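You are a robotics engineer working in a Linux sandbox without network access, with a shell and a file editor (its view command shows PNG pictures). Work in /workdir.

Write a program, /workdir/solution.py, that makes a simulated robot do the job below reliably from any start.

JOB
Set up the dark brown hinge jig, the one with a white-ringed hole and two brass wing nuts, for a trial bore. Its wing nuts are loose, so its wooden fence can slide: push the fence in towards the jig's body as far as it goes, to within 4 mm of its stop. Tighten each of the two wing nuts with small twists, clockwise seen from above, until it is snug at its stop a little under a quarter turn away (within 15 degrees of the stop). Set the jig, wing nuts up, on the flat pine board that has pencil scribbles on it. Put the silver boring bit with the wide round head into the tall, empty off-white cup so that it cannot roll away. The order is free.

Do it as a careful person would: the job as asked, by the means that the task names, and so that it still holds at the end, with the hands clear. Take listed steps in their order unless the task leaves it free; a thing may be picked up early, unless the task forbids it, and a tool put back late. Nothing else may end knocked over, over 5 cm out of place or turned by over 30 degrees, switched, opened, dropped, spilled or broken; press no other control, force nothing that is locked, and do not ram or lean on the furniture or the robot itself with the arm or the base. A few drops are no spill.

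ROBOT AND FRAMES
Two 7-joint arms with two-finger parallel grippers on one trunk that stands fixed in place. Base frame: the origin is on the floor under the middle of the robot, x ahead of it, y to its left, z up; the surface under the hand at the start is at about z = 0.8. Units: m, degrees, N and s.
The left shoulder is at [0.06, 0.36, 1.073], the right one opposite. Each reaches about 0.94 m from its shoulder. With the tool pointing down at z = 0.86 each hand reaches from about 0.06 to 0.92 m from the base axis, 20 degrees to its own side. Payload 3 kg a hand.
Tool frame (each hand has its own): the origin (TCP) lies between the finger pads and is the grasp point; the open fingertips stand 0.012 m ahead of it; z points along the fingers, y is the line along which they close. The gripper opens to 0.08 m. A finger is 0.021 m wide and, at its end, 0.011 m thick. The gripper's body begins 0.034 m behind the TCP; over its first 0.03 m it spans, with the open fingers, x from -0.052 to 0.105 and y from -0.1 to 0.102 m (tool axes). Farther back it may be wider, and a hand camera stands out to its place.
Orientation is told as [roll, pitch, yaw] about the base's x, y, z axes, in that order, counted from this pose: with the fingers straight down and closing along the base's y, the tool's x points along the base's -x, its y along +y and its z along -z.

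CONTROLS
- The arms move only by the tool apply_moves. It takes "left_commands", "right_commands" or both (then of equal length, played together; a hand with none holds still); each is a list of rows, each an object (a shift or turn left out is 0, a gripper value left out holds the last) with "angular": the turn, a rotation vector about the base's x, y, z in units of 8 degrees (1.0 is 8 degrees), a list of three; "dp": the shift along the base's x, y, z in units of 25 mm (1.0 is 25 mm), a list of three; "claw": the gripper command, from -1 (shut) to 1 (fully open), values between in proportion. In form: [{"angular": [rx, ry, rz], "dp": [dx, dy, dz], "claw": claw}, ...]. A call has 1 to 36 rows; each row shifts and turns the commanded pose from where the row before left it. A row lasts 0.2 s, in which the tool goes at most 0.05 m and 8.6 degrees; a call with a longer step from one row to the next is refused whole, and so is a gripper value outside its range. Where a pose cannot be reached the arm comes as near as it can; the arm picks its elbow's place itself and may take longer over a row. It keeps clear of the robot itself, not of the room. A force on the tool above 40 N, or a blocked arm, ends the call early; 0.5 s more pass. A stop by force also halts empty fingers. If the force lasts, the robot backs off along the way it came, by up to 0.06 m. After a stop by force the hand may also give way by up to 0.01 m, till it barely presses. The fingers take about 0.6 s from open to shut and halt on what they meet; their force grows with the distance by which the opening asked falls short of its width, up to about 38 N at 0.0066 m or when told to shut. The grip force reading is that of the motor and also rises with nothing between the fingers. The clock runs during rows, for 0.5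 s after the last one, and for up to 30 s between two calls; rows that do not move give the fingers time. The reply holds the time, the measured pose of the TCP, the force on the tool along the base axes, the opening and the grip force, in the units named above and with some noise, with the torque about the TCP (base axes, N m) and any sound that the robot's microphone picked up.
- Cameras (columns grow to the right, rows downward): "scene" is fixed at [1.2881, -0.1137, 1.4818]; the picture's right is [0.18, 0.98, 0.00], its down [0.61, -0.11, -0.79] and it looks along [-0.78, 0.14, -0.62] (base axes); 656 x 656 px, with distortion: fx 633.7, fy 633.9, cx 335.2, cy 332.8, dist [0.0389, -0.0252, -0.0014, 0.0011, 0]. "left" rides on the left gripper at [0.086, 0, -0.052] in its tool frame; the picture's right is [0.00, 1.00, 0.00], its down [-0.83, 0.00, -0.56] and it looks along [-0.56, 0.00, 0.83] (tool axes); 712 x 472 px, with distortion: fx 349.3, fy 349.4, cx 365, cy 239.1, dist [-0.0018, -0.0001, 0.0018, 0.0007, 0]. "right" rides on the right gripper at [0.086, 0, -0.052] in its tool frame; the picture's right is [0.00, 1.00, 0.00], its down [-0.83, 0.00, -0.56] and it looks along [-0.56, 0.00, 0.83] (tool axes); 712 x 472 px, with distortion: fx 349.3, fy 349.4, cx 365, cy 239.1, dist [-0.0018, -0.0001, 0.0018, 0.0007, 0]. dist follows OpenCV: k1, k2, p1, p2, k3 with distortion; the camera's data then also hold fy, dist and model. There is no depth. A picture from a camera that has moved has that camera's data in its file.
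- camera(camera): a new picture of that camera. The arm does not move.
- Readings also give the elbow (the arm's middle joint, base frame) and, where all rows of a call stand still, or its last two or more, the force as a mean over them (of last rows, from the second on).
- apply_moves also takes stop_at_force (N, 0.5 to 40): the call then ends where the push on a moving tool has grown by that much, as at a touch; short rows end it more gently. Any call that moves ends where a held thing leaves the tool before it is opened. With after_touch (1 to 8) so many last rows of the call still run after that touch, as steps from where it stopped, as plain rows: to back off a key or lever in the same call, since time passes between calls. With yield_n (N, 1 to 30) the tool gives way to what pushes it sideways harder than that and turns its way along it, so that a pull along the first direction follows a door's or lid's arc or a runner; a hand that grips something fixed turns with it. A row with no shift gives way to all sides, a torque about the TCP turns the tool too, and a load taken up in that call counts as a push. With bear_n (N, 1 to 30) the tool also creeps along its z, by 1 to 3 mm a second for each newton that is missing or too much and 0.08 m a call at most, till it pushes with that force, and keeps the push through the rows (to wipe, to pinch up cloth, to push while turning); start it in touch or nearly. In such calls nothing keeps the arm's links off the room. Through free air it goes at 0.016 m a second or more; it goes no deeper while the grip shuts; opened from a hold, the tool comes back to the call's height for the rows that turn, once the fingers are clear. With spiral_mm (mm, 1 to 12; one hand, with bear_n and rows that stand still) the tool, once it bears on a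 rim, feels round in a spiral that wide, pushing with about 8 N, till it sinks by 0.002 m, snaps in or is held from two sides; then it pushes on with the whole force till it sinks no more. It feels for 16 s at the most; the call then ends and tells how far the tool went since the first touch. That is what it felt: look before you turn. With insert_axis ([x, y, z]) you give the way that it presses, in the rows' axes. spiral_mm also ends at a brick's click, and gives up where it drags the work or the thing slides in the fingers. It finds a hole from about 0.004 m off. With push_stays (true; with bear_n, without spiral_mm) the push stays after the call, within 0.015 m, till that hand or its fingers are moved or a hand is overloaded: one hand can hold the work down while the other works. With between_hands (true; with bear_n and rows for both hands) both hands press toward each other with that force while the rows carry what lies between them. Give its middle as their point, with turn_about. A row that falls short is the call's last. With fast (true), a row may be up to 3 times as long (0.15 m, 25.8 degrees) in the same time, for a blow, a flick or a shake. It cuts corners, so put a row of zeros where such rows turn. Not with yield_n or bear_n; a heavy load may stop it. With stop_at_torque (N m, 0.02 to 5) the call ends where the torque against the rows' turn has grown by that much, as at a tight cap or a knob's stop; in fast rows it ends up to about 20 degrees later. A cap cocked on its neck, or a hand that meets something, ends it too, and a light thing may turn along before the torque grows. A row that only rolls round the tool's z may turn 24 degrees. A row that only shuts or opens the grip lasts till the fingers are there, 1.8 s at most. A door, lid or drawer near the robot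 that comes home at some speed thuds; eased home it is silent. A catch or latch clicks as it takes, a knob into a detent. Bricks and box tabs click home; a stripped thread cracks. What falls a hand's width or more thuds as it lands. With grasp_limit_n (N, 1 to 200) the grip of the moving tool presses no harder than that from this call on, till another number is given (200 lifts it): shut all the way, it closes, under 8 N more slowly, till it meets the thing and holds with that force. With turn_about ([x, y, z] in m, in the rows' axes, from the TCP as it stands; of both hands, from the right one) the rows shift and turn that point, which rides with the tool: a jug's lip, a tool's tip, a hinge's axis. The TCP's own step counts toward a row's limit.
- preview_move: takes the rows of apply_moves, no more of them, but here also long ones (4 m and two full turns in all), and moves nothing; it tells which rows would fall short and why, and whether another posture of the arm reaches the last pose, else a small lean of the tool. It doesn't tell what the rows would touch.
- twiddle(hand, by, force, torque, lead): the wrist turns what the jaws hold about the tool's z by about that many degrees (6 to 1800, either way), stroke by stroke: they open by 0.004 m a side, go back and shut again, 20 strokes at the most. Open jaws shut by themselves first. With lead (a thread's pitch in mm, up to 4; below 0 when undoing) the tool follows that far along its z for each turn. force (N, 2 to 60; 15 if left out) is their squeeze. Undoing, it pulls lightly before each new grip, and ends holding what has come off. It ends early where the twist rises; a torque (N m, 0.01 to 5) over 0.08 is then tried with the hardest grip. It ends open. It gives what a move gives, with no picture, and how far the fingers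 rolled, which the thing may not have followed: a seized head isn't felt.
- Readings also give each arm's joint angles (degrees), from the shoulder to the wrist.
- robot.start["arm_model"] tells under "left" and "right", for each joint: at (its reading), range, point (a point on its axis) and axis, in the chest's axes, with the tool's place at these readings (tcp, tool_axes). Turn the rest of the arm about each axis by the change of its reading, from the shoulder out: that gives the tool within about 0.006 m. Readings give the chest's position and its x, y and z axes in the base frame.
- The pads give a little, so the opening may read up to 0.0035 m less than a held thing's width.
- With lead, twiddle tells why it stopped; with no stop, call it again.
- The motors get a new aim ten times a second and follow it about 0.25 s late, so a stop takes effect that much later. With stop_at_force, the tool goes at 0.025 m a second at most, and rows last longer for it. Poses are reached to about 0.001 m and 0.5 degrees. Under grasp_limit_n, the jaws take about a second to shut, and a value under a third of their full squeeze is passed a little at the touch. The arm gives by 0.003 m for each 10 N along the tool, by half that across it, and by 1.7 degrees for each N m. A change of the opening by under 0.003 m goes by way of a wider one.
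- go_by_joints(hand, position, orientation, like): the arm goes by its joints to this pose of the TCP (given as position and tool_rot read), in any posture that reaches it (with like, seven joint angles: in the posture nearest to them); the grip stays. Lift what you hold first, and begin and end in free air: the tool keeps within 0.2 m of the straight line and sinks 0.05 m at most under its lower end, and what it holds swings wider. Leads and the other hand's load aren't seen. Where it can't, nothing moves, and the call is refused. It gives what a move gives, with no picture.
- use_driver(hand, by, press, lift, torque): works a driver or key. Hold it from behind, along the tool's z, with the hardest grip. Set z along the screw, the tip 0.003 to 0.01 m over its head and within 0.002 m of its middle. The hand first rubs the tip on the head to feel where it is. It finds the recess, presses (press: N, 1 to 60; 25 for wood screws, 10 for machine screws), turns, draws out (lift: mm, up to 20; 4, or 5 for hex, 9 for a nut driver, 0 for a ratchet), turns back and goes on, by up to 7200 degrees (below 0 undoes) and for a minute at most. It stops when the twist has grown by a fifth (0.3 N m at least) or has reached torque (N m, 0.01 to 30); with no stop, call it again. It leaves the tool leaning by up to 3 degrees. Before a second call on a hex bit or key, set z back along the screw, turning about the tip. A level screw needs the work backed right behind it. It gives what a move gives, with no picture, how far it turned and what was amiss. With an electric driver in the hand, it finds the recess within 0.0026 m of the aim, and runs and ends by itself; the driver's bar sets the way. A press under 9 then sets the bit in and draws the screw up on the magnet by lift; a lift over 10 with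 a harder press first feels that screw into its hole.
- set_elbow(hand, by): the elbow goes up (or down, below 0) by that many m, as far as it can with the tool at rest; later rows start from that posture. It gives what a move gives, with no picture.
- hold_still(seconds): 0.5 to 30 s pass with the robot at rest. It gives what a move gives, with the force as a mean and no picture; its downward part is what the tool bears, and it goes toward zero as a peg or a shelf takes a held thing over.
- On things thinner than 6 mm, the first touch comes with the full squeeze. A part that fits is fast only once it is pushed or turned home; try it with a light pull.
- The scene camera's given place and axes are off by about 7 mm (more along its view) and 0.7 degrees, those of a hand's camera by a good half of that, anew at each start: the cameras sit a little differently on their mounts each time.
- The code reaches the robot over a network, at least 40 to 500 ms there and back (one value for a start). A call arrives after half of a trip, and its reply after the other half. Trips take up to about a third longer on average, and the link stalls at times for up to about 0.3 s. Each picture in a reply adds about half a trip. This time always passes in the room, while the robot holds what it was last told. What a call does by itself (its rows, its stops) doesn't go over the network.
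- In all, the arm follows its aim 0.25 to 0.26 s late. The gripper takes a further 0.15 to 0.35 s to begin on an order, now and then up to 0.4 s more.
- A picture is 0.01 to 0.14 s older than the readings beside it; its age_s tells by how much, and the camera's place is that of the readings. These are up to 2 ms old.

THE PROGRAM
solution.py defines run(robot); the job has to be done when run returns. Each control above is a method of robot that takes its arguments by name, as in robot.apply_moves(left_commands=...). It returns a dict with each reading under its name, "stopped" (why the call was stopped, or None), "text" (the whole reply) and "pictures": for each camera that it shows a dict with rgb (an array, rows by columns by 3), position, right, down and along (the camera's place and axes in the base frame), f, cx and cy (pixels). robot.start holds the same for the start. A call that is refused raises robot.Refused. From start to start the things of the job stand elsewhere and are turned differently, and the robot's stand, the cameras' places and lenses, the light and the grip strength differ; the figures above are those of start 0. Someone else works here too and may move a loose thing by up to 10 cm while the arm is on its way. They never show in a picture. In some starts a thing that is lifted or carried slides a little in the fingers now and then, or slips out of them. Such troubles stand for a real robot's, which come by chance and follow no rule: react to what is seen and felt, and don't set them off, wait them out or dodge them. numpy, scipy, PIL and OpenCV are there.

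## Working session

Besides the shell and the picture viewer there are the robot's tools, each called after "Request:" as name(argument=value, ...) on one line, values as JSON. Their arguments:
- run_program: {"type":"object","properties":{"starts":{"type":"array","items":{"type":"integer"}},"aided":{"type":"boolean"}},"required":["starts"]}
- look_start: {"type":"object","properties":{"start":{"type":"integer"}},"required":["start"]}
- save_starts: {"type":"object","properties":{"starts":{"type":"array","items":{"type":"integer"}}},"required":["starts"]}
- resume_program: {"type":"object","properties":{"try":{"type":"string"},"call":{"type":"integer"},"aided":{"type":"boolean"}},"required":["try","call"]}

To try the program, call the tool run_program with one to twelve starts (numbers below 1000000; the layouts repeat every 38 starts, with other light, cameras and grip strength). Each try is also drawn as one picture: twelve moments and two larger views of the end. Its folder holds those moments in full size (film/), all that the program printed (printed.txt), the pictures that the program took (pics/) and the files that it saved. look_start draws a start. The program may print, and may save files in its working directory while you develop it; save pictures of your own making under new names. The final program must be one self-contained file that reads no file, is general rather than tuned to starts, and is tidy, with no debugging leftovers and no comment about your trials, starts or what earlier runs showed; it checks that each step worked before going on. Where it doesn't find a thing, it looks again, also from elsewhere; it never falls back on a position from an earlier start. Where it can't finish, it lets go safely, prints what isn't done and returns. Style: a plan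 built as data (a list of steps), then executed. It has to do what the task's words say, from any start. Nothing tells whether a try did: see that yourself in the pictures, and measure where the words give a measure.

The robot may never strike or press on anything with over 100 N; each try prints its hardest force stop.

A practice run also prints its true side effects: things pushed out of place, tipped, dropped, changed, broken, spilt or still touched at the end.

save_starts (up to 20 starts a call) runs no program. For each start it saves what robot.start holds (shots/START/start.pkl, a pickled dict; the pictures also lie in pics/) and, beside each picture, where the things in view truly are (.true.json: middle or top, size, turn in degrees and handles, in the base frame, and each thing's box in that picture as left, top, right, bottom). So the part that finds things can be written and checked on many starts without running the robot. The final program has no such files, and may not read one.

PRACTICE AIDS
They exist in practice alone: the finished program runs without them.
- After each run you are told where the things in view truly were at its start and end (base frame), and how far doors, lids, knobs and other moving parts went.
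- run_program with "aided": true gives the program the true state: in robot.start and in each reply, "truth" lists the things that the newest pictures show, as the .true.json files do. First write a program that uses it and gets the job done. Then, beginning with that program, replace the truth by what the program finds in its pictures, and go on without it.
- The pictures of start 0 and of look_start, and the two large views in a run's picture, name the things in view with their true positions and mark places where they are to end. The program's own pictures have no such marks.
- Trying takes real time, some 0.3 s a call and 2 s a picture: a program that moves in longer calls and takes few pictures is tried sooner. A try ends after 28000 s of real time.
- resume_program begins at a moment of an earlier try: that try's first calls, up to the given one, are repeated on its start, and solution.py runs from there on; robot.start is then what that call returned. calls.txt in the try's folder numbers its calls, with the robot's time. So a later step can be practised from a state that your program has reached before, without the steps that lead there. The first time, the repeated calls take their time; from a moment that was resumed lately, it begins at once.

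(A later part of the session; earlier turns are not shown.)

```bash
cd /workdir; cat src/f_*.py src/h_*.py dev/tail.py dev/exp_drop.py
```

```text
# ------------------------------------------------------------------------------------------------------- bench

# A thing's pose and the close pictures that it was measured in.
Sight = namedtuple("Sight", "pose pictures")


class Bench:
    """The two arms, and what their cameras have seen."""

    # The left camera's x and y, and its hand's yaw and pitch; the right hand mirrors them.
    SURVEYS = ([(0.34, 0.08, 0, 26), (0.56, 0.1, -25, 8), (0.58, 0.38, 0, 5),
                (0.36, 0.36, -20, 32), (0.46, 0.62, 15, 25), (0.32, 0.62, 0, 30)],
               [(0.56, 0.02, -10, 8), (0.42, 0.16, -20, 36), (0.58, 0.26, 10, 5),
                (0.54, 0.54, 0, 15), (0.32, 0.48, -30, 30), (0.38, 0.7, 20, 32)])

    def __init__(self, robot):
        self.arms = [Arm(robot, "left"), Arm(robot, "right")]
        self.surveys = itertools.cycle(self.SURVEYS)
        self.pictures, self.heights = [], None
        self.sights = {}  # the things that are undisturbed since they were seen
        self.hunches = {}  # the pose that each thing seen so far should have now
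        self.chosen = {}  # the options taken in this attempt, each with the share of the blame that it would get
        self.blamed = Counter()
        self.berth = 6  # it grows with each unforeseen touch

    def other(self, arm):
        return self.arms[arm is self.arms[0]]

    def holder(self):
        return next(arm for arm in self.arms if arm.load)

    def cheapest(self, costs, what):
        """The index of the best option. One counts as worse the more often it was taken in a failed attempt."""
        costs = np.array(costs)
        if not np.isfinite(costs.min()):
            raise Trouble(f"no hand reaches {what}")
        for (choice, k), failures in self.blamed.items():
            if choice == (what, costs.shape):
                costs[k] += 0.4 * failures ** 2
        k = np.unravel_index(costs.argmin(), costs.shape)
        self.chosen[(what, costs.shape), k] = 1.0
        return k

    def attempt(self, action, *arguments):
        """Runs an action and returns its trouble, if any. The options that led to a trouble are blamed for it."""
        self.chosen = {}
        try:
            action(*arguments)
        except Trouble as trouble:
            print(f"Setback: {trouble}.")
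            if isinstance(trouble, Mishap):
                self.excuse()
            if isinstance(trouble, Touch):
                self.berth = min(self.berth + 4, 14)
            self.blamed.update(self.chosen)
            return trouble
        return None

    def excuse(self):
        """Halves the blame that the options taken so far would get."""
        self.chosen = {option: share / 2 for option, share in self.chosen.items()}

    def relief(self, own=np.zeros((0, 3))):
        if self.heights is None:
            self.heights = measure_heights(self.pictures)
        rim = placed(outline(CUP), self.hunches[CUP.name]) if CUP.name in self.hunches else np.zeros((0, 3))
        return Relief(np.maximum(self.heights, stamped(rim, 2)), own, self.berth)

    def survey(self):
        """Pictures of the whole bench, in place of all earlier ones; they also tell how each camera sits."""
        views, self.pictures, self.heights = next(self.surveys), [], None
        for arm in self.arms:
            if self.other(arm).load:
                continue
            self.other(arm).park()
            rots = [tool(arm.side * yaw, pitch) for _, _, yaw, pitch in views]
            places = [(x, arm.side * y, 1.2) - rot @ CAMERA_AT for (x, y, _, _), rot in zip(views, rots)]
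            pictures = [arm.picture_from(place, rot) for place, rot in zip(places, rots)]
            arm.mount[:] = fit_mount(pictures, arm.mount.copy())
            self.pictures += pictures

    def look_at(self, target):
        """Three close pictures of a place, from different sides; none if it is out of reach."""
        rots = tool(*mesh(range(0, 360, 30), (-5, 10, 26, 42, 56), (-18, 0, 18)).T)
        rays = rots @ SIGHT
        for arm in sorted(self.arms, key=lambda one: apart(one.chain.shoulder, target) - bool(one.load)):
            places = target - (0.32 if arm.load else 0.28) * rays - rots @ CAMERA_AT
            joints, costs = arm.effort((places, rots))
            costs += np.where(places[:, 2] > arm.free_level(), 6 * (1 + rays[:, 2]), np.inf)
            views, posture = [], arm.joints
            while len(views) < 3 and np.isfinite(costs.min()):
                k = self.cheapest(costs + 0.15 * np.abs(joints - posture).sum(1), "a view of it")
                posture, gaps = joints[k], np.linalg.norm(rays - rays[k], axis=1)
                views.append((places[k], rots[k], posture))
                costs += np.where(gaps > 0.15, 10 * np.maximum(0.42 - gaps, 0), np.inf)
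            if len(views) == 3:
                self.other(arm).park()
                return [arm.picture_from(*view) for view in views]
        return []

    def guesses(self, thing):
        """Poses worth a close look: where the thing should be, then whatever is like it, in new surveys if need be."""
        if thing.name in self.hunches:
            yield self.hunches[thing.name]
        for attempt in range(3):
            if attempt or thing.name in self.hunches or not self.pictures:
                self.survey()
            found = []
            for _, pose, share in candidates(thing, self.pictures, WORKSPACE):
                if share > 0.7 and len(found) < 3 and all(apart(pose, one) > 0.12 for one in found):
                    found.append(pose)
            yield from found

    def find(self, thing):
        """The sight of a thing; it is looked for unless it is undisturbed since it was last seen."""
        if thing.name in self.sights:
            return self.sights[thing.name]
        for guess in self.guesses(thing):
            for _ in range(3):
                pictures = self.look_at(placed(outline(thing), guess).mean(0))
                pose = recognise(thing, pictures, guess) if pictures else None
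                if pose is None:
                    break
                if apart(pose, guess) > 0.015:
                    self.forget(thing, guess, pose)
                if apart(pose, guess) < 0.06:
                    self.pictures, self.heights = self.pictures[:12] + (self.pictures[12:] + pictures)[-18:], None
                    return self.note(thing, pose, pictures)
                guess = pose
        raise Missing(f"{thing.name} is nowhere to be seen")

    def note(self, thing, pose, pictures):
        self.hunches[thing.name], self.sights[thing.name] = pose, Sight(pose, pictures)
        return self.sights[thing.name]

    def forget(self, thing, *poses):
        """Blanks the thing out of the pictures so far, at each of these poses."""
        points = 1.1 * (jig_bulk(0.02) if thing is JIG else outline(thing))
        for picture, pose in itertools.product(self.pictures, poses):
            places = placed(points, pose)
            places = np.vstack([places, at_height(places, TABLE)])
            if picture.shows(places).any():
                picture.hide(picture.project(places))

    def disturb(self, thing, place=None, yaw=None):
        """Notes that a thing may have moved, and to about where."""
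        self.sights.pop(thing.name, None)
        if place is not None:
            before = self.hunches[thing.name]
            self.hunches[thing.name] = np.r_[place, before[3] if yaw is None else yaw, before[4:]]
            self.forget(thing, before, self.hunches[thing.name])

    def glance(self, arm, thing):
        """The thing's pose in one more picture from where the hand is, or None if it is not where it was seen."""
        known = self.sights[thing.name].pose
        pose, score = refine(thing, known, [arm.picture()])
        if score > thing.least - 0.1 and apart(pose, known) < 0.008:
            return pose
        self.disturb(thing)
        return None

    def confirm(self, arm, thing):
        """Like glance, for an action that has to start anew if the thing has moved."""
        pose = self.glance(arm, thing)
        if pose is None:
            raise Mishap(f"{thing.name} is no longer where it was seen")
        return pose

    def board_moved(self, holder):
        """Has the free hand look at the board from the side, past the one that holds the jig above it."""
        arm, known = self.other(holder), self.sights[BOARD.name].pose
        rot = tool(np.degrees(np.arctan2(known[1] - 0.58 * arm.side, known[0] - 0.36)), -22)
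        picture = arm.picture_from(known[:3] - 0.58 * rot @ SIGHT - rot @ CAMERA_AT, rot)
        hand = np.vstack([gripper_shape(holder.opening)[16:], gripper_shape(holder.opening)[16:] - 0.12 * UP])
        for points in (holder.load.points, hand):
            picture.hide(picture.project(carried(points, holder.place, holder.rot)))
        here, score = refine(BOARD, known, [picture])
        pose = here if score > BOARD.least else recognise(BOARD, [picture], known)
        if pose is None or apart(pose, known) < 0.012 and abs(wrap(pose[3] - known[3], 180)) < 6:
            return False
        self.forget(BOARD, known, pose)
        self.note(BOARD, pose, [picture])
        return True


# -------------------------------------------------------------------------------------------------------- plan

Step = namedtuple("Step", "goal actions checks")

PLAN = [
    Step("the boring bit is in the cup", [pick_up_bit, hand_over_bit, lower_bit_into_cup], [bit_is_in_cup]),
    Step("the jig is on the board with its fence in", [slide_jig_clear, push_fence_in, set_jig_on_board],
         [fence_is_in, jig_is_on_board]),
    Step("the first wing nut is snug", [partial(tighten, WINGS[0])], [partial(is_snug, WINGS[0])]),
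    Step("the second wing nut is snug", [partial(tighten, WINGS[1])], [partial(is_snug, WINGS[1])]),
]
ATTEMPTS = 6


def perform(step, bench):
    """Does a step's actions, unless its checks hold already, and checks the outcome."""
    if all(check(bench) for check in step.checks):
        return
    for action in step.actions:
        bench.excuse()
        action(bench)
    if not all(check(bench) for check in step.checks):
        raise Trouble(f"the pictures do not yet show that {step.goal}")


def achieve(step, bench):
    """Performs a step, anew after each setback. Returns whether it is done."""
    for _ in range(ATTEMPTS):
        trouble = bench.attempt(perform, step, bench)
        if trouble is None:
            return True
        bench.attempt(free_hands, bench)
        if isinstance(trouble, Missing):
            break
    return False


def run(robot):
    bench = Bench(robot)
    for step in PLAN:
        achieve(step, bench)
    bench.disturb(CUP)
    undone = [step.goal for step in PLAN if not achieve(step, bench)]
    for arm in bench.arms:
        bench.attempt(arm.park)
    for goal in undone:
        print(f"Not done: {goal}.")
    if not undone:
        print("Done: " + "; ".join(step.goal for step in PLAN) + ".")


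# ---- development tail: logging only
import pickle as _pickle, time as _time
_T={}; _LOG=[]; _N={JIG.name:'hinge boring jig',BOARD.name:'pencil-marked pine board',CUP.name:'mixing cup',BIT.name:'hinge cup bit'}
_now=[0.0]; _full=open('full.txt','w')
def _p(*a,loud=False):
    print('%.0f'%_now[0],*a,file=_full,flush=True)
    if loud: print('%.0f'%_now[0],*a)
class _Spy:
    def __init__(s,r): s.r=r; s.start=r.start; s.Refused=r.Refused; s.n=0; s.note(r.start)
    def note(s,rep):
        _now[0]=rep.get('time',_now[0])
        for t in rep.get('truth',None) or []:
            o=_T.get(t['name'])
            if o and 'size' in t and t['name'] not in('battery pack','pine scrap','corner block') and np.linalg.norm(np.subtract(o['centre'],t['centre']))>.004: _p('  truth',t['name'],o['centre'],o.get('yaw'),'->',t['centre'],t.get('yaw'),t.get('tilt'))
            _T[t['name']]=t
    def __getattr__(s,name):
        def f(**k):
            s.n+=1; rep=getattr(s.r,name)(**k); s.note(rep)
            if name=='camera':
                d=dict(rep['pictures'][k['camera']]); del d['rgb']; _LOG.append(dict(hand=k['camera'],pic=d,truth=dict(_T),call=s.n,opening=s.last[k['camera']+'_opening']))
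            else:
                s.last=rep; h=k.get('hand') or ('left' if 'left_commands' in k else 'right')
                if name!='hold_still': _p('   #%d'%s.n,name[:5],h[0],len(k.get(h+'_commands',[])),{a:b for a,b in k.items() if a in('stop_at_force','bear_n')} or '',rep[h+'_position'],rep[h+'_tool_rot'],'F',rep[h+'_ft_force'],'o',rep[h+'_opening'],(rep.get('stopped') or '')[:70],[k for k in rep if 'reach' in k or 'short' in k] or '')
            return rep
        return f
def _true(thing):
    t=_T.get(_N[thing.name])
    if not t: return None
    c=np.array(t['centre'])
    if thing is BIT: c=c+turn(t['yaw'])@[-.0275,0,0]
    return np.r_[c[:2],t['foot_top_z'][0]+(.016 if thing is BIT else 0),t['yaw'],0,0]
def _err(thing,pose):
    t=_true(thing)
    return '' if t is None or pose is None else 'err %s %.1f'%(np.round((pose[:3]-t[:3])*1000,1),0 if thing is CUP else wrap(pose[3]-t[3],180 if thing is BOARD else 360))
_recognise=recognise
def recognise(thing,pictures,near):
    pose=_recognise(thing,pictures,near)
    for l in _LOG[-len(pictures):]: l['tag']=thing.name; l['pose']=pose
    x=''
    if pose is not None:
        x='%.2f %s'%(agreement(thing.edges,pose[None],pictures)[0],np.round(pose,3).tolist())
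        if thing is JIG: x+=' gap %.4f wings %s'%(fence_gap(pose,pictures),[float(wing_slack(w,pose,pictures)) for w in WINGS])+' true %s'%[_T.get(n,{}).get('now') for n in('jig fence','jig left wing cam','jig right wing cam')]
        if thing is CUP: x+=' clutter %.3f'%clutter_in_cup(pose,pictures)
    _p(' see',thing.name,x,_err(thing,pose)); return pose
_refine=refine
def refine(thing,pose,pictures,rounds=14,tilt=(0,0,0)):
    out=_refine(thing,pose,pictures,rounds,tilt)
    if len(pictures)==1 and rounds==14: _p(' glance',thing.name,'%.2f moved %.1f'%(out[1],1000*apart(out[0],pose)),_err(thing,out[0])); _LOG[-1].update(tag='glance '+thing.name,pose=out[0])
    return out
_cheapest=Bench.cheapest
def _ch(self,costs,what):
    k=_cheapest(self,costs,what)
    if what!='a view of it': _p(' choose',what,[int(i) for i in k],'of',np.shape(costs),'%.2f'%np.asarray(costs)[k],'first %.2f'%np.asarray(costs).flat[0])
    return k
Bench.cheapest=_ch
_Relief=Relief; _R=[0]
class Relief(_Relief):
    def __init__(s,h,own,b):
        super().__init__(h,own,b); _R[0]+=1
        cv2.imwrite('relief%d.png'%_R[0],np.hstack([cv2.applyColorMap(np.clip((m-.8)/.11*255,0,255).astype(np.uint8),cv2.COLORMAP_TURBO) for m in(h,s.tight)]))
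def _named(f):
    def g(b):
        _p('ACTION',getattr(f,'__name__','tighten')); return f(b)
    return g
PLAN=[s._replace(actions=[_named(f) for f in s.actions]) for s in PLAN]
_init=Trouble.__init__
def _ti(self,m): _init(self,m); _p('TROUBLE',m)
Trouble.__init__=_ti
_run=run; _Bench=Bench; _B=[]
class Bench(_Bench):
    def __init__(s,r): super().__init__(r); _B.append(s)
def run(robot):
    t=_time.time()
    try: _run(_Spy(robot))
    finally:
        _pickle.dump(dict(log=_LOG,mounts={a.hand:a.mount for a in _B[0].arms}),open('log.pkl','wb')); _p('real %.0f cpu %.0f'%(_time.time()-t,_time.process_time()),loud=True)

def exp(bench):
    dice=np.random.default_rng(int(1000*abs(bench.arms[0].place[0])))
    def go(*fs):
        for f in fs:
            _p('ACTION',f.__name__); f(bench)
    for i in range(5):
        def one():
            b=bench.find(BOARD).pose
            go(pick_up_bit)
            arm=bench.holder()
            n=np.array(_T['pine block with nails']['centre'])
            if i%2==0: p=n+(-.045+dice.uniform(-.03,.01),dice.uniform(-.1,.1),0); yaw=dice.uniform(-50,50)+180*(dice.random()<.3); z=.87
            elif i==1: p=placed((dice.uniform(-.1,.1),dice.uniform(-.02,.02),0),b); yaw=b[3]+90+dice.uniform(-40,40); z=.85
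            else: p=placed((dice.uniform(-.1,.1),-.055,0),b); yaw=b[3]+90+dice.uniform(-40,40); z=.85
            arm.jump(at_height(p,1.02),tool(yaw)); arm.feel(at_height(p,z+(.05 if hangs(arm.load) else 0)),tool(yaw),3)
            bench.disturb(BIT,at_height(arm.place,.816)); arm.let_go(.016); _p('DROPPED',_T['hinge cup bit'])
        for _ in range(3):
            if bench.attempt(one) is None: break
            bench.attempt(free_hands,bench)
    print(achieve(PLAN[0],bench))
def _run(robot): exp(Bench(robot))
```

```bash
cd /workdir; cat src/g_*.py
```

```text
# ---------------------------------------------------------------------------------------------------- carrying

def dip(load):
    """By how many degrees a held bit's shank points the way of the fingers."""
    return np.degrees(np.arctan2(load.axes[2, 0], np.hypot(*load.axes[:2, 0])))


def hangs(load):
    return dip(load) < -60


def carry(arm, relief, place, rot, floor):
    """Lifts what the hand holds and takes it to above a pose, no lower than floor.

    It goes by the way that lets it stay lowest, or high over everything if that way is out of reach or blocked.
    """
    start, change = angles_of(arm.rot), wrap(angles_of(rot) - angles_of(arm.rot))
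    detours, long_way = mesh(np.linspace(-0.2, 0.2, 9), (0, 1)).T
    changes = change - np.outer(long_way, (360 * np.sign(change[0]), 0, 0))
    across = np.cross(UP, place - arm.place) / (apart(place, arm.place) + 0.02)
    shape = np.vstack([arm.load.points, gripper_shape(arm.opening)])
    path = [(at_height(arm.place + share * (place - arm.place) + np.outer(detours, across) * np.sin(np.pi * share), 0.0),
             tool(*(start + share * changes).T)) for share in np.linspace(0, 1, 25)]
    needs = np.maximum([relief.needs(carried(shape, *pose)) + 0.015 for pose in path], floor)
    levels = np.array([needs[max(k - 3, 0):k + 4].max(0) for k in range(0, 25, 3)])
    levels[0] = np.maximum(levels[0], arm.place[2])
    path = [(at_height(places, level), rots) for (places, rots), level in zip(path[::3], levels)]
    costs = arm.effort(*path, from_here=True)[1] + 20 * levels.mean(0) + 2 * np.abs(detours)
    costs += 0.002 * np.abs(changes[:, 0])
    if np.isfinite(costs.min()):
        k = costs.argmin()
        arm.creep(path[0][0][k], arm.rot, 14)
        arm.glide(*[(places[k], rots[k]) for places, rots in path[1:]], stop_at_force=10)
        if not arm.stopped and apart(arm.place, place) < 0.008:
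            return
    arm.feel(at_height(arm.place, TRAVEL), arm.rot, 14)
    arm.jump(at_height(place, TRAVEL + 0.08), rot)
    arm.creep(at_height(place, needs[-1].max()), rot)


def set_aside(bench, arm, next_arm=None):
    """Sets what the hand holds down on bare table; a bit so that the next arm can take it well."""
    load, relief = arm.load, bench.relief()
    x, y, yaw = mesh(np.arange(0.36, 0.7, 0.04), np.arange(-0.56, 0.57, 0.04), range(0, 360, 60)).T
    rots = tool(yaw)
    if load.thing is BIT and not hangs(load):
        tip = np.clip(BIT.rests[0].pitch - dip(load), -25, 25) * unit(np.cross(load.axes[:, 0], UP))
        rots = rots @ Rotation.from_rotvec(tip, degrees=True).as_matrix()
    places = np.c_[x, y, TABLE - (rots[:, 2] @ load.points.T).min(1)]
    costs = 100 * relief.uneven(places, 0.09) + relief.clash(carried(gripper_shape(0.04), places, rots))
    costs += 5 * apart(places, arm.place)
    best = np.argsort(costs)[:300]
    places, rots, costs = places[best], rots[best], costs[best]
    joints, effort = arm.effort((places, rots))
    costs += effort + 0.1 * np.abs(joints[:, 6] - arm.joints[6])
    if next_arm:
        shanks = rots @ load.axes[:, 0]
        costs += 2 * next_arm.effort((places, tool(np.degrees(np.arctan2(shanks[:, 1], shanks[:, 0])))))[1]
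    k = bench.cheapest(costs, "a bare spot")
    carry(arm, relief, places[k], rots[k], places[k][2] + 0.02)
    put_down(bench, arm)


def put_down(bench, arm):
    """Lowers what the hand holds until it touches, and lets go."""
    load = arm.load
    arm.feel(at_height(arm.place, TABLE + 0.008), arm.rot, 4)
    bench.disturb(load.thing, arm.place + arm.rot @ load.offset)
    arm.let_go()


def free_hands(bench):
    """After a setback: leaves both hands empty and clear of the bench."""
    for arm in sorted(bench.arms, key=Arm.holds):
        for way in (set_aside, set_aside, put_down):
            if arm.holds() and not bench.other(arm).holds():
                bench.attempt(way, bench, arm)
        if arm.load:
            bench.disturb(arm.load.thing, at_height(arm.place, bench.hunches[arm.load.thing.name][2]))
        if arm.load or arm.place[2] < TRAVEL - 0.01:
            arm.let_go()


# ----------------------------------------------------------------------------------------------------- the bit

SHANK_NECK, SHANK_END = 0.0175, 0.0615  # where the giving and the taking hand hold the bit
SHANK_WIDTH, HEAD_WIDTH = (0.006, 0.0115), (0.008, 0.017)
BIT_OPENING = 0.026


def bit_grips(pose):
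    """Ways to take the bit: the hand's places and angles, and how far up the shank each is; below 0 is the head's top."""
    if standing(pose):
        ways = mesh([SHANK_END], range(0, 360, 30), [0], [0])
    else:
        ways = mesh((SHANK_NECK, 0.04, SHANK_END), (0, 180), (0, -15, 8, 25), (0, -12, 12))
        if abs(pose[4]) < 20:
            ways = np.vstack([ways, mesh([-0.007], (90, 270), (0, -20, 20), [0])])
    alongs, angles = ways[:, 0], ways[:, 1:] + (pose[3], 0, 0)
    spots, rots = placed(np.outer(alongs, (1, 0, 0)), pose), tool(*angles.T)
    lowest = carried(gripper_shape(BIT_OPENING)[:16], spots, rots)[..., 2].min(1)
    backs = np.maximum(np.maximum(spots[:, 2] - 0.0112, TABLE + 0.002) - lowest, 0)
    backs[alongs < 0] = FINGERTIP + 0.0065
    return spots - rots[:, :, 2] * backs[:, None], angles, alongs


def over_cup(cup, z, rots):
    """The hand's place at the level z with the bit's shank over the middle of the cup."""
    return at_height(cup[:3] - 0.03 * rots[..., 2], z)


def ways_into_cup(arm, cup):
    """For each yaw and lean of the hand: its rotation, the joints above the cup, and the cost."""
    yaws, leans = mesh(range(0, 360, 30), (0, -8, 8, -15, 15)).T
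    rots = tool(yaws, leans)
    joints, effort = arm.effort((over_cup(cup, 1.03, rots), rots), (over_cup(cup, 0.87, rots), rots))
    return rots, joints, effort + 0.05 * np.abs(leans)


def pick_up_bit(bench):
    """Takes a lying bit by the neck, with the shank's end free for the other hand, or a standing one by that end.

    Where no such grip can be had, the bit is first laid down elsewhere.
    """
    for _ in range(3):
        cup, pose = bench.find(CUP).pose, bench.find(BIT).pose
        at_cup = np.array([ways_into_cup(arm, cup)[2].min() for arm in bench.arms])
        if not np.isfinite(at_cup.min()):
            raise Trouble(f"no hand reaches into {CUP.name}")
        relief = bench.relief(placed(outline(BIT), pose))
        places, angles, alongs = bit_grips(pose)
        rots, dips = tool(*angles.T), pose[4] - angles[:, 1]
        handy = standing(pose) | (alongs == SHANK_NECK) & (angles[:, 0] == pose[3]) & (-5 < dips) & (dips < 30)
        costs = 0.04 * np.abs(angles[:, 1:]).sum(1) + 0.5 * (alongs < 0) + 8 * np.abs(alongs - SHANK_NECK)
        costs += 2 * relief.clash(carried(gripper_shape(BIT_OPENING + 0.004), places + 0.003 * UP, rots))
        efforts = [arm.effort((places + 0.14 * UP, rots), (places, rots)) for arm in bench.arms]
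        direct = np.where(handy, at_cup[::1 if standing(pose) else -1, None], np.inf)
        detour = 2.5 + at_cup.min()
        a, k = bench.cheapest(costs + [effort for _, effort in efforts] + np.minimum(direct, detour), BIT.name)
        arm = bench.arms[a]
        bench.other(arm).park()
        arm.open(BIT_OPENING)
        arm.jump(places[k] + 0.14 * UP, rots[k], efforts[a][0][k])
        arm.move((places[k] + 0.09 * UP, rots[k]))
        bench.disturb(BIT)
        arm.creep(places[k] + 0.035 * UP, rots[k])
        arm.creep(places[k], rots[k])
        arm.shut(*HEAD_WIDTH if alongs[k] < 0 else SHANK_WIDTH, BIT.name)
        arm.take(BIT, pose[:3], frame(pose), outline(BIT))
        bench.disturb(BIT, pose[:3])
        if direct[a, k] < detour:
            return
        set_aside(bench, arm, bench.arms[at_cup.argmin() if standing(pose) else at_cup.argmax()])
    raise Trouble("the bit does not come to lie where it can be taken well")


def hand_over_bit(bench):
    """Holds the shank up at a slant for the other hand to take along its length, so that the bit hangs head down."""
    giver = bench.holder()
    taker, load = bench.other(giver), giver.load
    if hangs(load):
        return
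    slant, relief = 48, bench.relief(carried(load.points, giver.place, giver.rot))
    giving = tool(90 * taker.side, 2 - slant - dip(load))
    taking = tool(0, 0, taker.side * (slant - 90))
    shank = -taking[:, 2]
    spots = mesh(np.arange(0.36, 0.57, 0.04), np.arange(-0.24, 0.25, 0.04), [0.94])
    costs = giver.effort((spots, giving))[1] + taker.effort((spots + 0.17 * shank, taking), (spots + 0.05 * shank, taking))[1]
    costs += 2 * relief.uneven(spots, 0.06)
    costs += 20 * np.maximum(relief.needs(carried(gripper_shape(0.01), spots, giving)), 0) + apart(spots, giver.place)
    spot = spots[bench.cheapest(costs, "a place to hand the bit over")]
    taker.open(0.034)
    carry(giver, relief, spot, giving, spot[2])
    neck = giver.place + giver.rot @ (load.offset + SHANK_NECK * load.axes[:, 0])
    end = neck + (SHANK_END - SHANK_NECK) * shank
    taker.jump(end + 0.12 * shank, taking)
    taker.move((end + 0.035 * shank, taking))
    giver.call(giver.robot.hold_still, seconds=0.5)
    taker.creep(end, taking, 4)
    taker.shut(*SHANK_WIDTH, "the bit's shank")
    taker.take(BIT, taker.place - SHANK_END * shank, taker.rot @ turn(0, 90), outline(BIT))
    giver.open(0.045)
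    giver.move((giver.place - 0.08 * giver.rot[:, 2], giver.rot))
    taker.move((taker.place + 0.07 * shank, taking))
    giver.park()


def lower_bit_into_cup(bench):
    arm = bench.holder()
    for _ in range(3):
        cup = bench.find(CUP).pose
        rots, joints, costs = ways_into_cup(arm, cup)
        k = bench.cheapest(costs, CUP.name)
        arm.jump(over_cup(cup, 1.03, rots[k]), rots[k], joints[k])
        cup = bench.glance(arm, CUP)
        if cup is not None:
            break
    else:
        raise Trouble("the cup is not where it was seen")
    arm.move((over_cup(cup, CUP_RIM + 0.105, rots[k]), rots[k]))
    arm.feel(over_cup(cup, 0.863, rots[k]), rots[k], 3)
    if not arm.stopped or arm.place[2] > CUP_RIM + 0.025:
        bench.disturb(CUP)
        raise Trouble("the bit did not come down on the cup's bottom")
    bench.disturb(CUP)
    bench.disturb(BIT, at_height(cup, TABLE + 0.02))
    arm.let_go()


def bit_is_in_cup(bench):
    """Whether the bit was last at the cup, and the cup now shows something inside."""
    cup = bench.find(CUP)
    return BIT.name in bench.hunches and apart(bench.hunches[BIT.name], cup.pose) < 0.13 and clutter_in_cup(*cup) > 0.2


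# ----------------------------------------------------------------------------------------------------- the jig

HOOKS = [(0.0, 0.003, 0.024), (0.0, -0.054, 0.025)]  # the hole, and the gap between the body and the fence
HOOK_ANGLES = mesh(range(0, 360, 15), (0, 10, 20, 28))
PINCH = np.array([0.0, -0.042, 0.019])  # the hand's place in the jig's frame while it holds the fence in
PINCH_WIDTH = (0.05, 0.057)
# The hand's lean, and the y and z of the fingertip that goes into the hole.
PINCH_PATH = [(-8, -0.004, 0.034), (-8, -0.004, 0.018), (-8, -0.016, 0.018), (0, -0.016, 0.018), (0, -0.016, 0.007)]


def pinch_opening(gap):
    return min(0.08, 0.0625 + gap)


def pinch_path(pose, gap, flip):
    """The hand's poses while one finger hooks into the hole, the other comes down outside the fence, and both sink."""
    path = []
    for lean, y, z in PINCH_PATH:
        axes = frame(pose) @ turn(0, 0, lean)
        path.append((placed((0, y, z), pose) - axes @ (0, pinch_opening(gap) / 2, -FINGERTIP), axes @ tool(flip)))
    return path


def seats(arm, relief, board, flip):
    """Ways to set the jig on the board with the hand turned by flip on it: the hand's places and rotations, and their costs."""
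    ways = mesh((0, 180), np.linspace(-0.06, 0.06, 9), (0.005, -0.005, -0.014, 0.017))
    axes = turn(board[3] + ways[:, 0])
    origins = at_height(board, BOARD_TOP) + (axes @ np.c_[ways[:, 1:], np.zeros(len(ways))][..., None])[..., 0]
    places, rots = origins + axes @ PINCH, axes @ tool(flip)
    costs = relief.clash(carried(jig_footprint(0, 0.011), origins, axes))
    costs += relief.clash(carried(gripper_shape(0.064)[16:], places, rots))
    costs += 12 * np.abs(ways[:, 1]) + 50 * np.abs(ways[:, 2] - 0.005)
    joints, effort = arm.effort((places, rots))
    return places, rots, joints, costs + effort


def pinch_options(bench, relief, shifts):
    """For each arm, flip and shift of the jig: the joints above it, and the cost of taking it to the board from there."""
    sight, board = bench.find(JIG), bench.find(BOARD).pose
    gap, joints, costs = fence_gap(*sight), [], []
    footprints = placed(jig_footprint(gap, 0.012), sight.pose) + shifts[:, None]
    hemmed_in = 0.5 * relief.hits(footprints) + 20 * np.maximum(relief.needs(footprints) - 0.01, 0)
    for arm, flip in itertools.product(bench.arms, (0, 180)):
        (above, leaning), *_, (down, level) = pinch_path(sight.pose, gap, flip)
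        first, effort = arm.effort((above + shifts + 0.13 * UP, leaning), (down + shifts, leaning), (down + shifts, level))
        clash = relief.clash(carried(gripper_shape(pinch_opening(gap)), down + shifts, level))
        joints.append(first)
        costs.append(effort + clash + hemmed_in + seats(arm, relief, board, flip)[3].min())
    return np.reshape(joints, (2, 2, -1, 7)), np.reshape(costs, (2, 2, -1))


def jig_relief(bench):
    bench.find(BOARD)
    sight = bench.find(JIG)
    return bench.relief(placed(jig_bulk(fence_gap(*sight)), sight.pose))


def hook_places(pose):
    """The hand's place for each hook and each of its angles."""
    depths = 0.011 - 0.00015 * HOOK_ANGLES[:, 1:]
    return placed(HOOKS, pose)[:, None] + tool(*HOOK_ANGLES.T)[:, :, 2] * (depths - FINGERTIP)


def hooks_that_draw(sight, shifts):
    """For each shift and hook: the hole draws the jig any way, the fence only if it is out and goes first."""
    leads = shifts @ frame(sight.pose)[:, 1] < -0.75 * np.linalg.norm(shifts, axis=-1)
    return np.stack([np.ones_like(leads), leads & (fence_gap(*sight) > 0.016)], -1)


def hook_options(bench, relief, shift):
    """For each arm, hook and angle of the hand: the joints above the jig, and the cost of drawing it along."""
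    hooks, rots, joints, costs = hook_places(bench.find(JIG).pose), tool(*HOOK_ANGLES.T), [], []
    for arm, (h, places) in itertools.product(bench.arms, enumerate(hooks)):
        aboves = at_height(places - 0.04 * rots[:, :, 2], TRAVEL)
        first, effort = arm.effort((aboves, rots), (places, rots), (places + shift, rots))
        clash = sum(relief.clash(carried(gripper_shape(0), places + share * shift, rots)) for share in np.linspace(0, 1, 5))
        joints.append(first)
        costs.append(effort + 0.4 * clash + 0.015 * HOOK_ANGLES[:, 1] + 0.8 * h)
    return np.reshape(joints, (2, 2, -1, 7)), np.reshape(costs, (2, 2, -1))


def slide_jig_clear(bench):
    """Slides the jig over the table until it can be pinched: within reach, and out from beside or under other things."""
    ways = mesh(range(0, 360, 15), (0.025, 0.05, 0.075, 0.1, 0.13, 0.16, 0.2))
    shifts = np.vstack([np.zeros(3), turn(ways[:, 0])[:, :, 0] * ways[:, 1:]])
    for _ in range(4):
        relief, sight = jig_relief(bench), bench.find(JIG)
        if sight.pose[2] > TABLE + 0.004:
            return
        footprint = placed(jig_footprint(fence_gap(*sight), 0.006), sight.pose)
        hits = np.array([relief.clash(footprint + share * shifts[:, None]) for share in np.linspace(0, 1, 13)])
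        lengths = np.linalg.norm(shifts, axis=1)
        costs = np.maximum(np.diff(hits, axis=0), 0).sum(0) + np.where(lengths > 0, 0.8 + 4 * lengths, 0)
        far = np.min([apart(sight.pose[:3] + shifts, arm.chain.shoulder) for arm in bench.arms], 0)
        costs += np.minimum(pinch_options(bench, relief, shifts)[1].min((0, 1)), 30 * far)
        reached = np.isfinite(hook_options(bench, relief, shifts[0])[1]).any((0, 2))
        costs[(lengths > 0) & ~(hooks_that_draw(sight, shifts) & reached).any(1)] = np.inf
        shift = shifts[bench.cheapest(costs, JIG.name)]
        if not shift.any():
            return
        drag_jig(bench, relief, shift)


def drag_jig(bench, relief, shift):
    """Hooks the shut fingers into the jig and draws it along."""
    shift = shift + 0.006 * unit(shift)
    joints, costs = hook_options(bench, relief, shift)
    costs[:, ~hooks_that_draw(bench.find(JIG), shift)] = np.inf
    a, h, k = bench.cheapest(costs, JIG.name)
    arm, rot = bench.arms[a], tool(*HOOK_ANGLES[k])
    back = -0.04 * rot[:, 2]
    bench.other(arm).park()
    arm.open(0)
    arm.jump(at_height(hook_places(bench.find(JIG).pose)[h, k] + back, TRAVEL), rot, joints[a, h, k])
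    pose = bench.confirm(arm, JIG)
    place = hook_places(pose)[h, k]
    bench.disturb(JIG)
    arm.move((at_height(place + back, 0.92), rot))
    arm.creep(place + back, rot)
    arm.creep(place, rot)
    arm.feel(place + shift, rot, 10)
    bench.disturb(JIG, pose[:3] + (arm.place - place) * LEVEL)
    arm.glide((arm.place + back, rot), pace=0.008)
    arm.rise()


def push_fence_in(bench):
    """Pinches the fence against the body, one finger in the hole; the same grip then carries the jig."""
    relief, sight = jig_relief(bench), bench.find(JIG)
    gap = fence_gap(*sight)
    if gap > 0.004 and min(wing_slack(wing, *sight) for wing in WINGS) < 30:
        raise Trouble("a wing nut already locks the fence")
    joints, costs = pinch_options(bench, relief, np.zeros((1, 3)))
    a, f, _ = k = bench.cheapest(costs, JIG.name)
    arm, flip = bench.arms[a], 180 * f
    above, leaning = pinch_path(sight.pose, gap, flip)[0]
    bench.other(arm).park()
    arm.open(pinch_opening(gap))
    arm.jump(above + 0.13 * UP, leaning, joints[k])
    arm.move((above + 0.08 * UP, leaning))
    pose = bench.confirm(arm, JIG)
    above, inside, hooked, astride, down = pinch_path(pose, gap, flip)
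    bench.disturb(JIG)
    arm.creep(*above)
    arm.creep(*inside)
    arm.glide(hooked, pace=0.005)
    arm.creep(*astride, 8)
    arm.shut(*PINCH_WIDTH, "the fence at its stop")
    arm.open(arm.opening + 0.01)
    arm.creep(*down, 8)
    arm.shut(*PINCH_WIDTH, JIG.name)
    axes = arm.rot @ tool(flip).T
    arm.take(JIG, arm.place - axes @ PINCH, axes, jig_bulk(0))


def set_jig_on_board(bench):
    arm = bench.holder()
    load = arm.load
    relief = bench.relief(placed(jig_bulk(0.02), bench.hunches[JIG.name]))
    for _ in range(3):
        places, rots, joints, costs = seats(arm, relief, bench.find(BOARD).pose, 180 * (load.axes[1, 1] < 0))
        k = bench.cheapest(costs + 0.1 * np.abs(joints[:, 6] - arm.joints[6]), BOARD.name)
        carry(arm, relief, places[k], rots[k], places[k][2] + 0.025)
        if not bench.board_moved(arm):
            break
    arm.feel(places[k] - 0.01 * UP, rots[k], 6)
    if not arm.stopped or arm.place[2] > places[k][2] + 0.016:
        bench.disturb(BOARD)
        raise (Touch if arm.stopped else Trouble)("the jig did not come down on the board")
    axes = arm.rot @ load.axes
    bench.disturb(JIG, at_height(arm.place + arm.rot @ load.offset, BOARD_TOP), np.degrees(np.arctan2(axes[1, 0], axes[0, 0])))
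    arm.let_go(0.01)


def fence_is_in(bench):
    return fence_gap(*bench.find(JIG)) <= 0.003


def jig_is_on_board(bench):
    pose, board = bench.find(JIG).pose, bench.find(BOARD).pose
    along, across, _ = np.abs((pose[:3] - board[:3]) @ frame(board))
    return abs(pose[2] - BOARD_TOP) < 0.004 and np.abs(pose[4:]).max() < 3 and along < 0.075 and across < 0.025


def tighten(wing, bench):
    """Small twists with a fresh grip for each; the last one presses down, so that the nut turns and not the jig."""
    if not fence_is_in(bench):
        raise Trouble("the fence has to be in before the wing nuts are tightened")
    relief, sight = jig_relief(bench), bench.find(JIG)
    slack, grip = wing_slack(wing, *sight), wing.pivot + 0.0465 * UP
    place, blades = placed(grip, sight.pose), wing.stop + slack + np.array([0, 180])
    path = [(place, tool(sight.pose[3] + blades - twist)) for twist in np.linspace(0, slack + 8, 5)]
    costs = sum(relief.clash(carried(gripper_shape(0.02), *pose)) for pose in path)
    efforts = [arm.effort((place + 0.12 * UP, path[0][1]), *path) for arm in bench.arms]
    a, k = bench.cheapest([costs + effort for _, effort in efforts], "the wing nut")
    arm = bench.arms[a]
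    bench.other(arm).park()
    arm.open(0.024)
    arm.jump(place + 0.12 * UP, path[0][1][k], efforts[a][0][k])
    pose = bench.confirm(arm, JIG)
    place, yaw = placed(grip, pose), pose[3] + blades[k]
    bench.disturb(JIG)
    arm.move((place + 0.05 * UP, tool(yaw)))
    arm.creep(place, tool(yaw))
    while slack > 36:
        twist = min(25, slack - 25)
        arm.shut(0.002, 0.007, "the wing nut's blade")
        slack, yaw = slack - twist, yaw - twist
        arm.glide((place, tool(yaw)), swing=5)
        arm.open(0.016)
    arm.shut(0.002, 0.007, "the wing nut's blade")
    arm.play([{}] * 3 + [{"angular": [0, 0, -(slack + 2) / 8 / 8]}] * 8, bear_n=20)
    arm.let_go(0.012)


def is_snug(wing, bench):
    return wing_slack(wing, *bench.find(JIG)) <= 8
```

```bash
cd /workdir; cat dev/sets.py dev/regress.py dev/drops.sh dev/trouble.sh dev/brief.sh; awk '$1>=770 && $1<=860' runs/038_start205/full.txt | cut -c1-220 | head -60
```

```text
import pickle,glob,json,numpy as np,cv2
exec(''.join(open(f).read() for f in sorted(glob.glob('/workdir/src/[a-h]_*.py'))))
def sets(run,tag='the boring bit'):
    D=pickle.load(open(f'/workdir/runs/{run}/log.pkl','rb')); L=D['log']
    fs=sorted(glob.glob(f'/workdir/runs/{run}/pics/*.png'),key=lambda f:int(f.split('/')[-1].split('_')[0]))[3:]
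    assert len(fs)==len(L),(len(fs),len(L))
    idx=[i for i,l in enumerate(L) if l.get('tag')==tag]; n=1 if tag.startswith('glance') else 3
    for j in range(0,len(idx)-n+1,n):
        ii=idx[j:j+n]
        def load(ii=ii): return [Picture(dict(L[i]['pic'],rgb=cv2.imread(fs[i])[...,::-1]),D['mounts'][L[i]['hand']],L[i]['opening']) for i in ii]
        yield load,[fs[i] for i in ii],L[ii[-1]]['pose'],L[ii[-1]]['truth']
def surveys(run):
    """Each run of 12 pictures from survey height."""
    D=pickle.load(open(f'/workdir/runs/{run}/log.pkl','rb')); L=D['log']
    fs=sorted(glob.glob(f'/workdir/runs/{run}/pics/*.png'),key=lambda f:int(f.split('/')[-1].split('_')[0]))[3:]
    idx=[i for i,l in enumerate(L) if abs(l['pic']['position'][2]-1.2)<.012 and 'tag' not in l]
    for j in range(0,len(idx)-11,12):
        ii=idx[j:j+12]
        def load(ii=ii): return [Picture(dict(L[i]['pic'],rgb=cv2.imread(fs[i])[...,::-1]),D['mounts'][L[i]['hand']],L[i]['opening']) for i in ii]
        yield load,[fs[i] for i in ii],L[ii[-1]]['truth']
import sys,time; sys.path.insert(0,'/workdir/dev')
from sets import *
for run in sys.argv[1:]:
  for tag,n in (('the boring bit',19),('the hinge jig',1),('the scribbled board',1)):
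    for load,fs,old,T in list(sets(run,tag))[:n]:
        P=load(); tr=T['hinge cup bit']; c=np.array(tr['centre']); t=time.time()
        near=P[0].cast(np.array([[365,190.]]))[0]
        if tag!='the boring bit' and apart(c,near)<.3: continue
        q=recognise(BIT,P,near)
        off=lambda q: 'None' if q is None else '%.0f'%(1000*np.linalg.norm(placed((.0275,0,0),q)-c))
        base=min(np.linalg.norm(a.place-b.place) for a,b in itertools.combinations(P,2))
        if tag=='the boring bit' or q is not None:
            print(run[:3],run[9:],fs[0].split('/')[-1][:3],tag[4:9],'old',off(old) if tag=='the boring bit' else '-','new',off(q),'' if q is None else 'z %.3f p %.0f'%(q[2],q[4]),'dist %.2f base %.2f %.0fs'%(apart(c,near),base,time.time()-t),flush=True)
#!/bin/sh
sh /workdir/dev/brief.sh $1 190 | grep -v "ACTION\|see tall\|see scrib" | sed "s/{'name': 'hinge cup bit', 'centre'://; s/'size.*'yaw'://; s/'foot_top_z'://; s/'tilt': /t/; s/boring //; s/, /,/g; s/ first .*//" | cut -c1-100
#!/bin/sh
# run, lines before, lines after, max count
grep -m ${4:-9} -B$2 -A$3 TROUBLE $1/full.txt | sed 's/  */ /g; s/stop_at_force/saf/; s/the //g; s/, /,/g; s/hinge //' | cut -c1-150
#!/bin/sh
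# brief log: no calls, no truth of carried things
grep -v "^[0-9]*    #" $1/full.txt | grep -v "  truth " | sed 's/, 0.0, 0.0\]/]/; s/the //; s/  */ /g' | cut -c1-${2:-150}
773    #268 apply l 1  [0.365, 0.1437, 1.0171] [0.0, 9.9, -59.8] F [0.3, 0.7, -0.2] o 0.0266  
775    #269 go_by l 0  [0.3592, 0.137, 0.9544] [-0.1, 0.0, -90.0] F [-1.0, -0.6, -1.2] o 0.0266  
776    #270 apply l 3  [0.3593, 0.1367, 0.9037] [-0.1, 0.0, -89.9] F [-0.3, 0.5, 0.1] o 0.0266  
779    #271 apply l 11 {'stop_at_force': 6} [0.3593, 0.1368, 0.8489] [-0.1, 0.0, -89.9] F [0.4, 0.1, -0.2] o 0.0266  
781    #272 apply l 8 {'stop_at_force': 6} [0.3591, 0.1369, 0.8142] [-0.1, 0.0, -89.9] F [0.0, -0.6, 0.3] o 0.0266  
783    #273 apply l 1  [0.3591, 0.137, 0.8144] [-0.1, 0.0, -89.9] F [0.1, -0.2, 0.8] o 0.0088  
783 ACTION hand_over_bit
783  choose a place to hand the bit over [49] of (78,) 0.47 first 2.84
784    #274 apply r 1  [0.326, -0.6993, 1.1457] [0.3, 0.5, -45.6] F [-1.1, 0.6, -0.3] o 0.0341  
790   truth hinge cup bit [0.357, 0.128, 0.807] -94.0 -> [0.355, 0.119, 0.885] -128.0 97
790    #275 apply l 26 {'stop_at_force': 14} [0.359, 0.1365, 0.9385] [-0.1, 0.0, -89.9] F [0.2, -0.4, -1.1] o 0.0088  
796   truth hinge cup bit [0.355, 0.119, 0.885] -128.0 -> [0.476, 0.114, 0.919] 100.0 68
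796    #276 apply l 8 {'stop_at_force': 10} [0.4795, 0.1599, 0.9479] [0.1, -54.8, -90.1] F [-0.3, -0.4, -1.0] o 0.0088  
799    #277 go_by r 0  [0.4794, 0.0499, 1.0695] [41.9, -0.2, 0.1] F [0.2, -0.7, -0.1] o 0.0341  
800    #278 apply r 5  [0.4792, 0.1059, 1.0065] [41.9, -0.2, 0.2] F [0.2, -0.4, -0.1] o 0.0341  
804    #280 apply r 8 {'stop_at_force': 4} [0.4795, 0.1301, 0.9801] [41.9, -0.2, 0.1] F [0.6, -0.3, 0.3] o 0.0341  
805    #281 apply r 1  [0.4796, 0.13, 0.98] [41.9, -0.2, 0.1] F [0.1, 0.9, -0.5] o 0.0001  
805 TROUBLE the fingers are 0 mm apart, so they do not hold the bit's shank
805  choose a bare spot [5] of (300,) 1.95 first 3.09
807    #282 apply l 1 {'stop_at_force': 14} [0.4796, 0.1598, 0.9479] [0.1, -54.8, -90.0] F [0.9, 0.5, -1.8] o 0.0088  
812   truth hinge cup bit [0.476, 0.115, 0.919] 100.0 -> [0.447, 0.092, 0.913] 97.0 76
812    #283 apply l 26 {'stop_at_force': 10} [0.4557, 0.1313, 0.9473] [-0.3, -50.5, -96.9] F [1.1, 2.2, -3.7] o 0.0088 stopped in row 3 (left hand): the force on the tool changed by as much 
814   truth hinge cup bit [0.447, 0.092, 0.913] 97.0 -> [0.447, 0.092, 0.922] 96.0 76
814    #284 apply l 5 {'stop_at_force': 14} [0.4552, 0.1312, 0.9566] [-0.9, -50.5, -96.4] F [0.5, 1.9, -4.8] o 0.0088 stopped in row 5 (left hand): the force on the tool changed by as much 
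815   truth hinge cup bit [0.447, 0.092, 0.922] 96.0 -> [0.445, 0.095, 0.949] 93.0 75
815    #285 apply l 4  [0.4544, 0.1341, 0.9829] [-2.9, -51.1, -94.1] F [-0.2, 4.9, -1.2] o 0.0088 stopped in row 4 (right hand): the force on the tool passed its limit  
815 TROUBLE the left arm refused a move (it found no way there; nothing moved)
815 TROUBLE the left arm refused a move (it found no way there; nothing moved)
815  choose a bare spot [1] of (300,) 1.89 first 2.03
818   truth hinge cup bit [0.445, 0.095, 0.949] 93.0 -> [0.445, 0.094, 0.936] 93.0 75
818    #288 apply l 3 {'stop_at_force': 14} [0.4543, 0.1332, 0.9709] [-2.7, -50.9, -94.5] F [0.7, 0.2, 3.0] o 0.0088  
819   truth hinge cup bit [0.445, 0.094, 0.936] 93.0 -> [0.443, 0.096, 0.973] 87.0 74
819    #289 apply l 4  [0.4527, 0.1354, 1.0073] [-6.8, -50.7, -90.6] F [-2.6, 4.3, -2.0] o 0.0088 stopped in row 4 (right hand): the force on the tool passed its limit  
819 TROUBLE the left arm refused a move (it found no way there; nothing moved)
819 TROUBLE the left arm refused a move (it found no way there; nothing moved)
822   truth hinge cup bit [0.443, 0.096, 0.973] 87.0 -> [0.443, 0.095, 0.96] 87.0 74
822    #292 apply l 36 {'stop_at_force': 4} [0.4533, 0.1342, 0.9946] [-6.8, -50.6, -90.8] F [-0.3, 1.2, -0.2] o 0.0088 stopped in row 5 (left hand): the force on the tool changed by as much 
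823   truth hinge cup bit [0.443, 0.095, 0.96] 87.0 -> [0.438, 0.073, 0.84] -128.0 100
823    #293 apply l 1  [0.4534, 0.1341, 0.9948] [-6.7, -50.6, -90.7] F [-0.1, -0.1, 0.4] o 0.0151  
825    #294 apply l 7  [0.4595, 0.1724, 1.0261] [-6.7, -50.6, -90.8] F [0.3, 0.0, 0.3] o 0.0151  
825 ACTION pick_up_bit
829    #295 go_by r 0  [0.3275, -0.6993, 1.1457] [0.2, 0.7, -45.5] F [-0.2, 0.8, -0.7] o 0.0  
832    #296 go_by l 0  [0.3989, 0.1337, 1.1759] [-0.1, 25.8, 179.9] F [0.7, 1.3, -0.5] o 0.0151  
836    #299 go_by l 0  [0.4014, 0.1675, 1.1736] [18.1, 10.2, -119.9] F [0.5, -0.9, 0.6] o 0.0151  
841    #302 go_by l 0  [0.4018, 0.1, 1.1737] [-18.0, 9.9, 119.9] F [0.6, 0.0, -0.5] o 0.0151  
842  see the boring bit 0.15 [0.441, 0.078, 0.812, -1.029, -90.0, 0.0] err [-13.4 -17.2   2.5] 127.0
857    #305 go_by l 0  [0.4421, 0.0762, 1.0285] [-0.2, 9.8, 150.1] F [0.4, -0.9, -1.1] o 0.0151  
860    #308 go_by l 0  [0.3892, 0.044, 1.019] [-18.1, 10.2, 119.8] F [0.5, 0.7, 0.2] o 0.0151  
```

```bash
cd /workdir; awk '$1>=690 && $1<=783' runs/038_start205/full.txt | cut -c1-260 | head -70; ls runs/038_start205/pics | tail -20
```

```text
709    #248 go_by l 0  [0.4759, 0.28, 0.9765] [-0.1, -0.1, -152.2] F [0.9, 0.5, 0.1] o 0.025  
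710    #249 apply l 3  [0.4765, 0.28, 0.926] [0.0, -0.1, -152.3] F [-0.6, -0.8, 0.0] o 0.025  
714    #250 apply l 11 {'stop_at_force': 6} [0.4758, 0.2805, 0.8704] [0.0, -0.1, -152.3] F [-0.8, 0.2, -0.5] o 0.025  
716    #251 apply l 8 {'stop_at_force': 6} [0.4763, 0.28, 0.8359] [0.0, -0.1, -152.3] F [0.6, -0.8, -0.5] o 0.025  
717    #252 apply l 1  [0.4762, 0.2801, 0.8361] [0.0, -0.1, -152.3] F [-0.2, 0.5, 0.4] o 0.0122  
717  choose a bare spot [13] of (300,) 1.42 first 3.41
722   truth hinge cup bit [0.489, 0.249, 0.81] -66.0 -> [0.489, 0.25, 0.887] -66.0 155
722    #253 apply l 16 {'stop_at_force': 14} [0.4756, 0.2807, 0.9133] [0.0, -0.1, -152.3] F [-0.4, 0.4, -0.7] o 0.0122  
731   truth hinge cup bit [0.489, 0.25, 0.887] -66.0 -> [0.357, 0.127, 0.83] -93.0 154
731    #254 apply l 17 {'stop_at_force': 10} [0.3596, 0.1601, 0.8566] [-0.3, -0.2, 179.8] F [0.1, -0.2, -0.9] o 0.0121  
733   truth hinge cup bit [0.357, 0.127, 0.83] -93.0 -> [0.357, 0.127, 0.81] -93.0 155
733    #255 apply l 10 {'stop_at_force': 4} [0.3598, 0.1603, 0.8358] [-0.2, -0.2, 179.9] F [0.0, -1.1, 3.1] o 0.0121 stopped in row 6 (left hand): the force on the tool changed by as much 
734    #256 apply l 1  [0.3598, 0.1603, 0.8357] [-0.2, -0.1, 179.9] F [-0.8, -0.6, 0.4] o 0.0182  
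736    #257 apply l 7  [0.3589, 0.1609, 0.8847] [-0.2, -0.1, 179.9] F [0.3, 0.1, -1.1] o 0.0182  
738    #258 apply l 5  [0.358, 0.1614, 0.9695] [-0.2, -0.1, 179.9] F [-1.0, -0.3, -0.4] o 0.0182  
740    #259 go_by l 0  [0.3671, 0.1422, 1.0171] [-0.1, 10.0, -179.9] F [0.8, 0.0, -0.9] o 0.0182  
743    #262 go_by l 0  [0.3373, 0.0876, 1.0074] [-18.0, 9.9, 150.1] F [0.2, 0.6, -0.4] o 0.0182  
748    #265 go_by l 0  [0.365, 0.1437, 1.0171] [0.1, 9.9, -59.7] F [0.1, 0.8, -0.5] o 0.0182  
749  see the boring bit 0.29 [0.359, 0.154, 0.816, 270.331, 9.0, 0.0] err [ 0.2 -1.1 29. ] 4.3
749  choose the boring bit [0, 0] of (2, 78) 0.68 first 0.68
773    #268 apply l 1  [0.365, 0.1437, 1.0171] [0.0, 9.9, -59.8] F [0.3, 0.7, -0.2] o 0.0266  
775    #269 go_by l 0  [0.3592, 0.137, 0.9544] [-0.1, 0.0, -90.0] F [-1.0, -0.6, -1.2] o 0.0266  
776    #270 apply l 3  [0.3593, 0.1367, 0.9037] [-0.1, 0.0, -89.9] F [-0.3, 0.5, 0.1] o 0.0266  
779    #271 apply l 11 {'stop_at_force': 6} [0.3593, 0.1368, 0.8489] [-0.1, 0.0, -89.9] F [0.4, 0.1, -0.2] o 0.0266  
781    #272 apply l 8 {'stop_at_force': 6} [0.3591, 0.1369, 0.8142] [-0.1, 0.0, -89.9] F [0.0, -0.6, 0.3] o 0.0266  
783    #273 apply l 1  [0.3591, 0.137, 0.8144] [-0.1, 0.0, -89.9] F [0.1, -0.2, 0.8] o 0.0088  
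783 ACTION hand_over_bit
783  choose a place to hand the bit over [49] of (78,) 0.47 first 2.84
339_left.json
339_left.png
342_left.json
342_left.png
345_left.json
345_left.png
348_left.json
348_left.png
351_left.json
351_left.png
354_left.json
354_left.png
366_right.json
366_right.png
375_left.json
375_left.png
378_left.json
378_left.png
382_left.json
382_left.png
```

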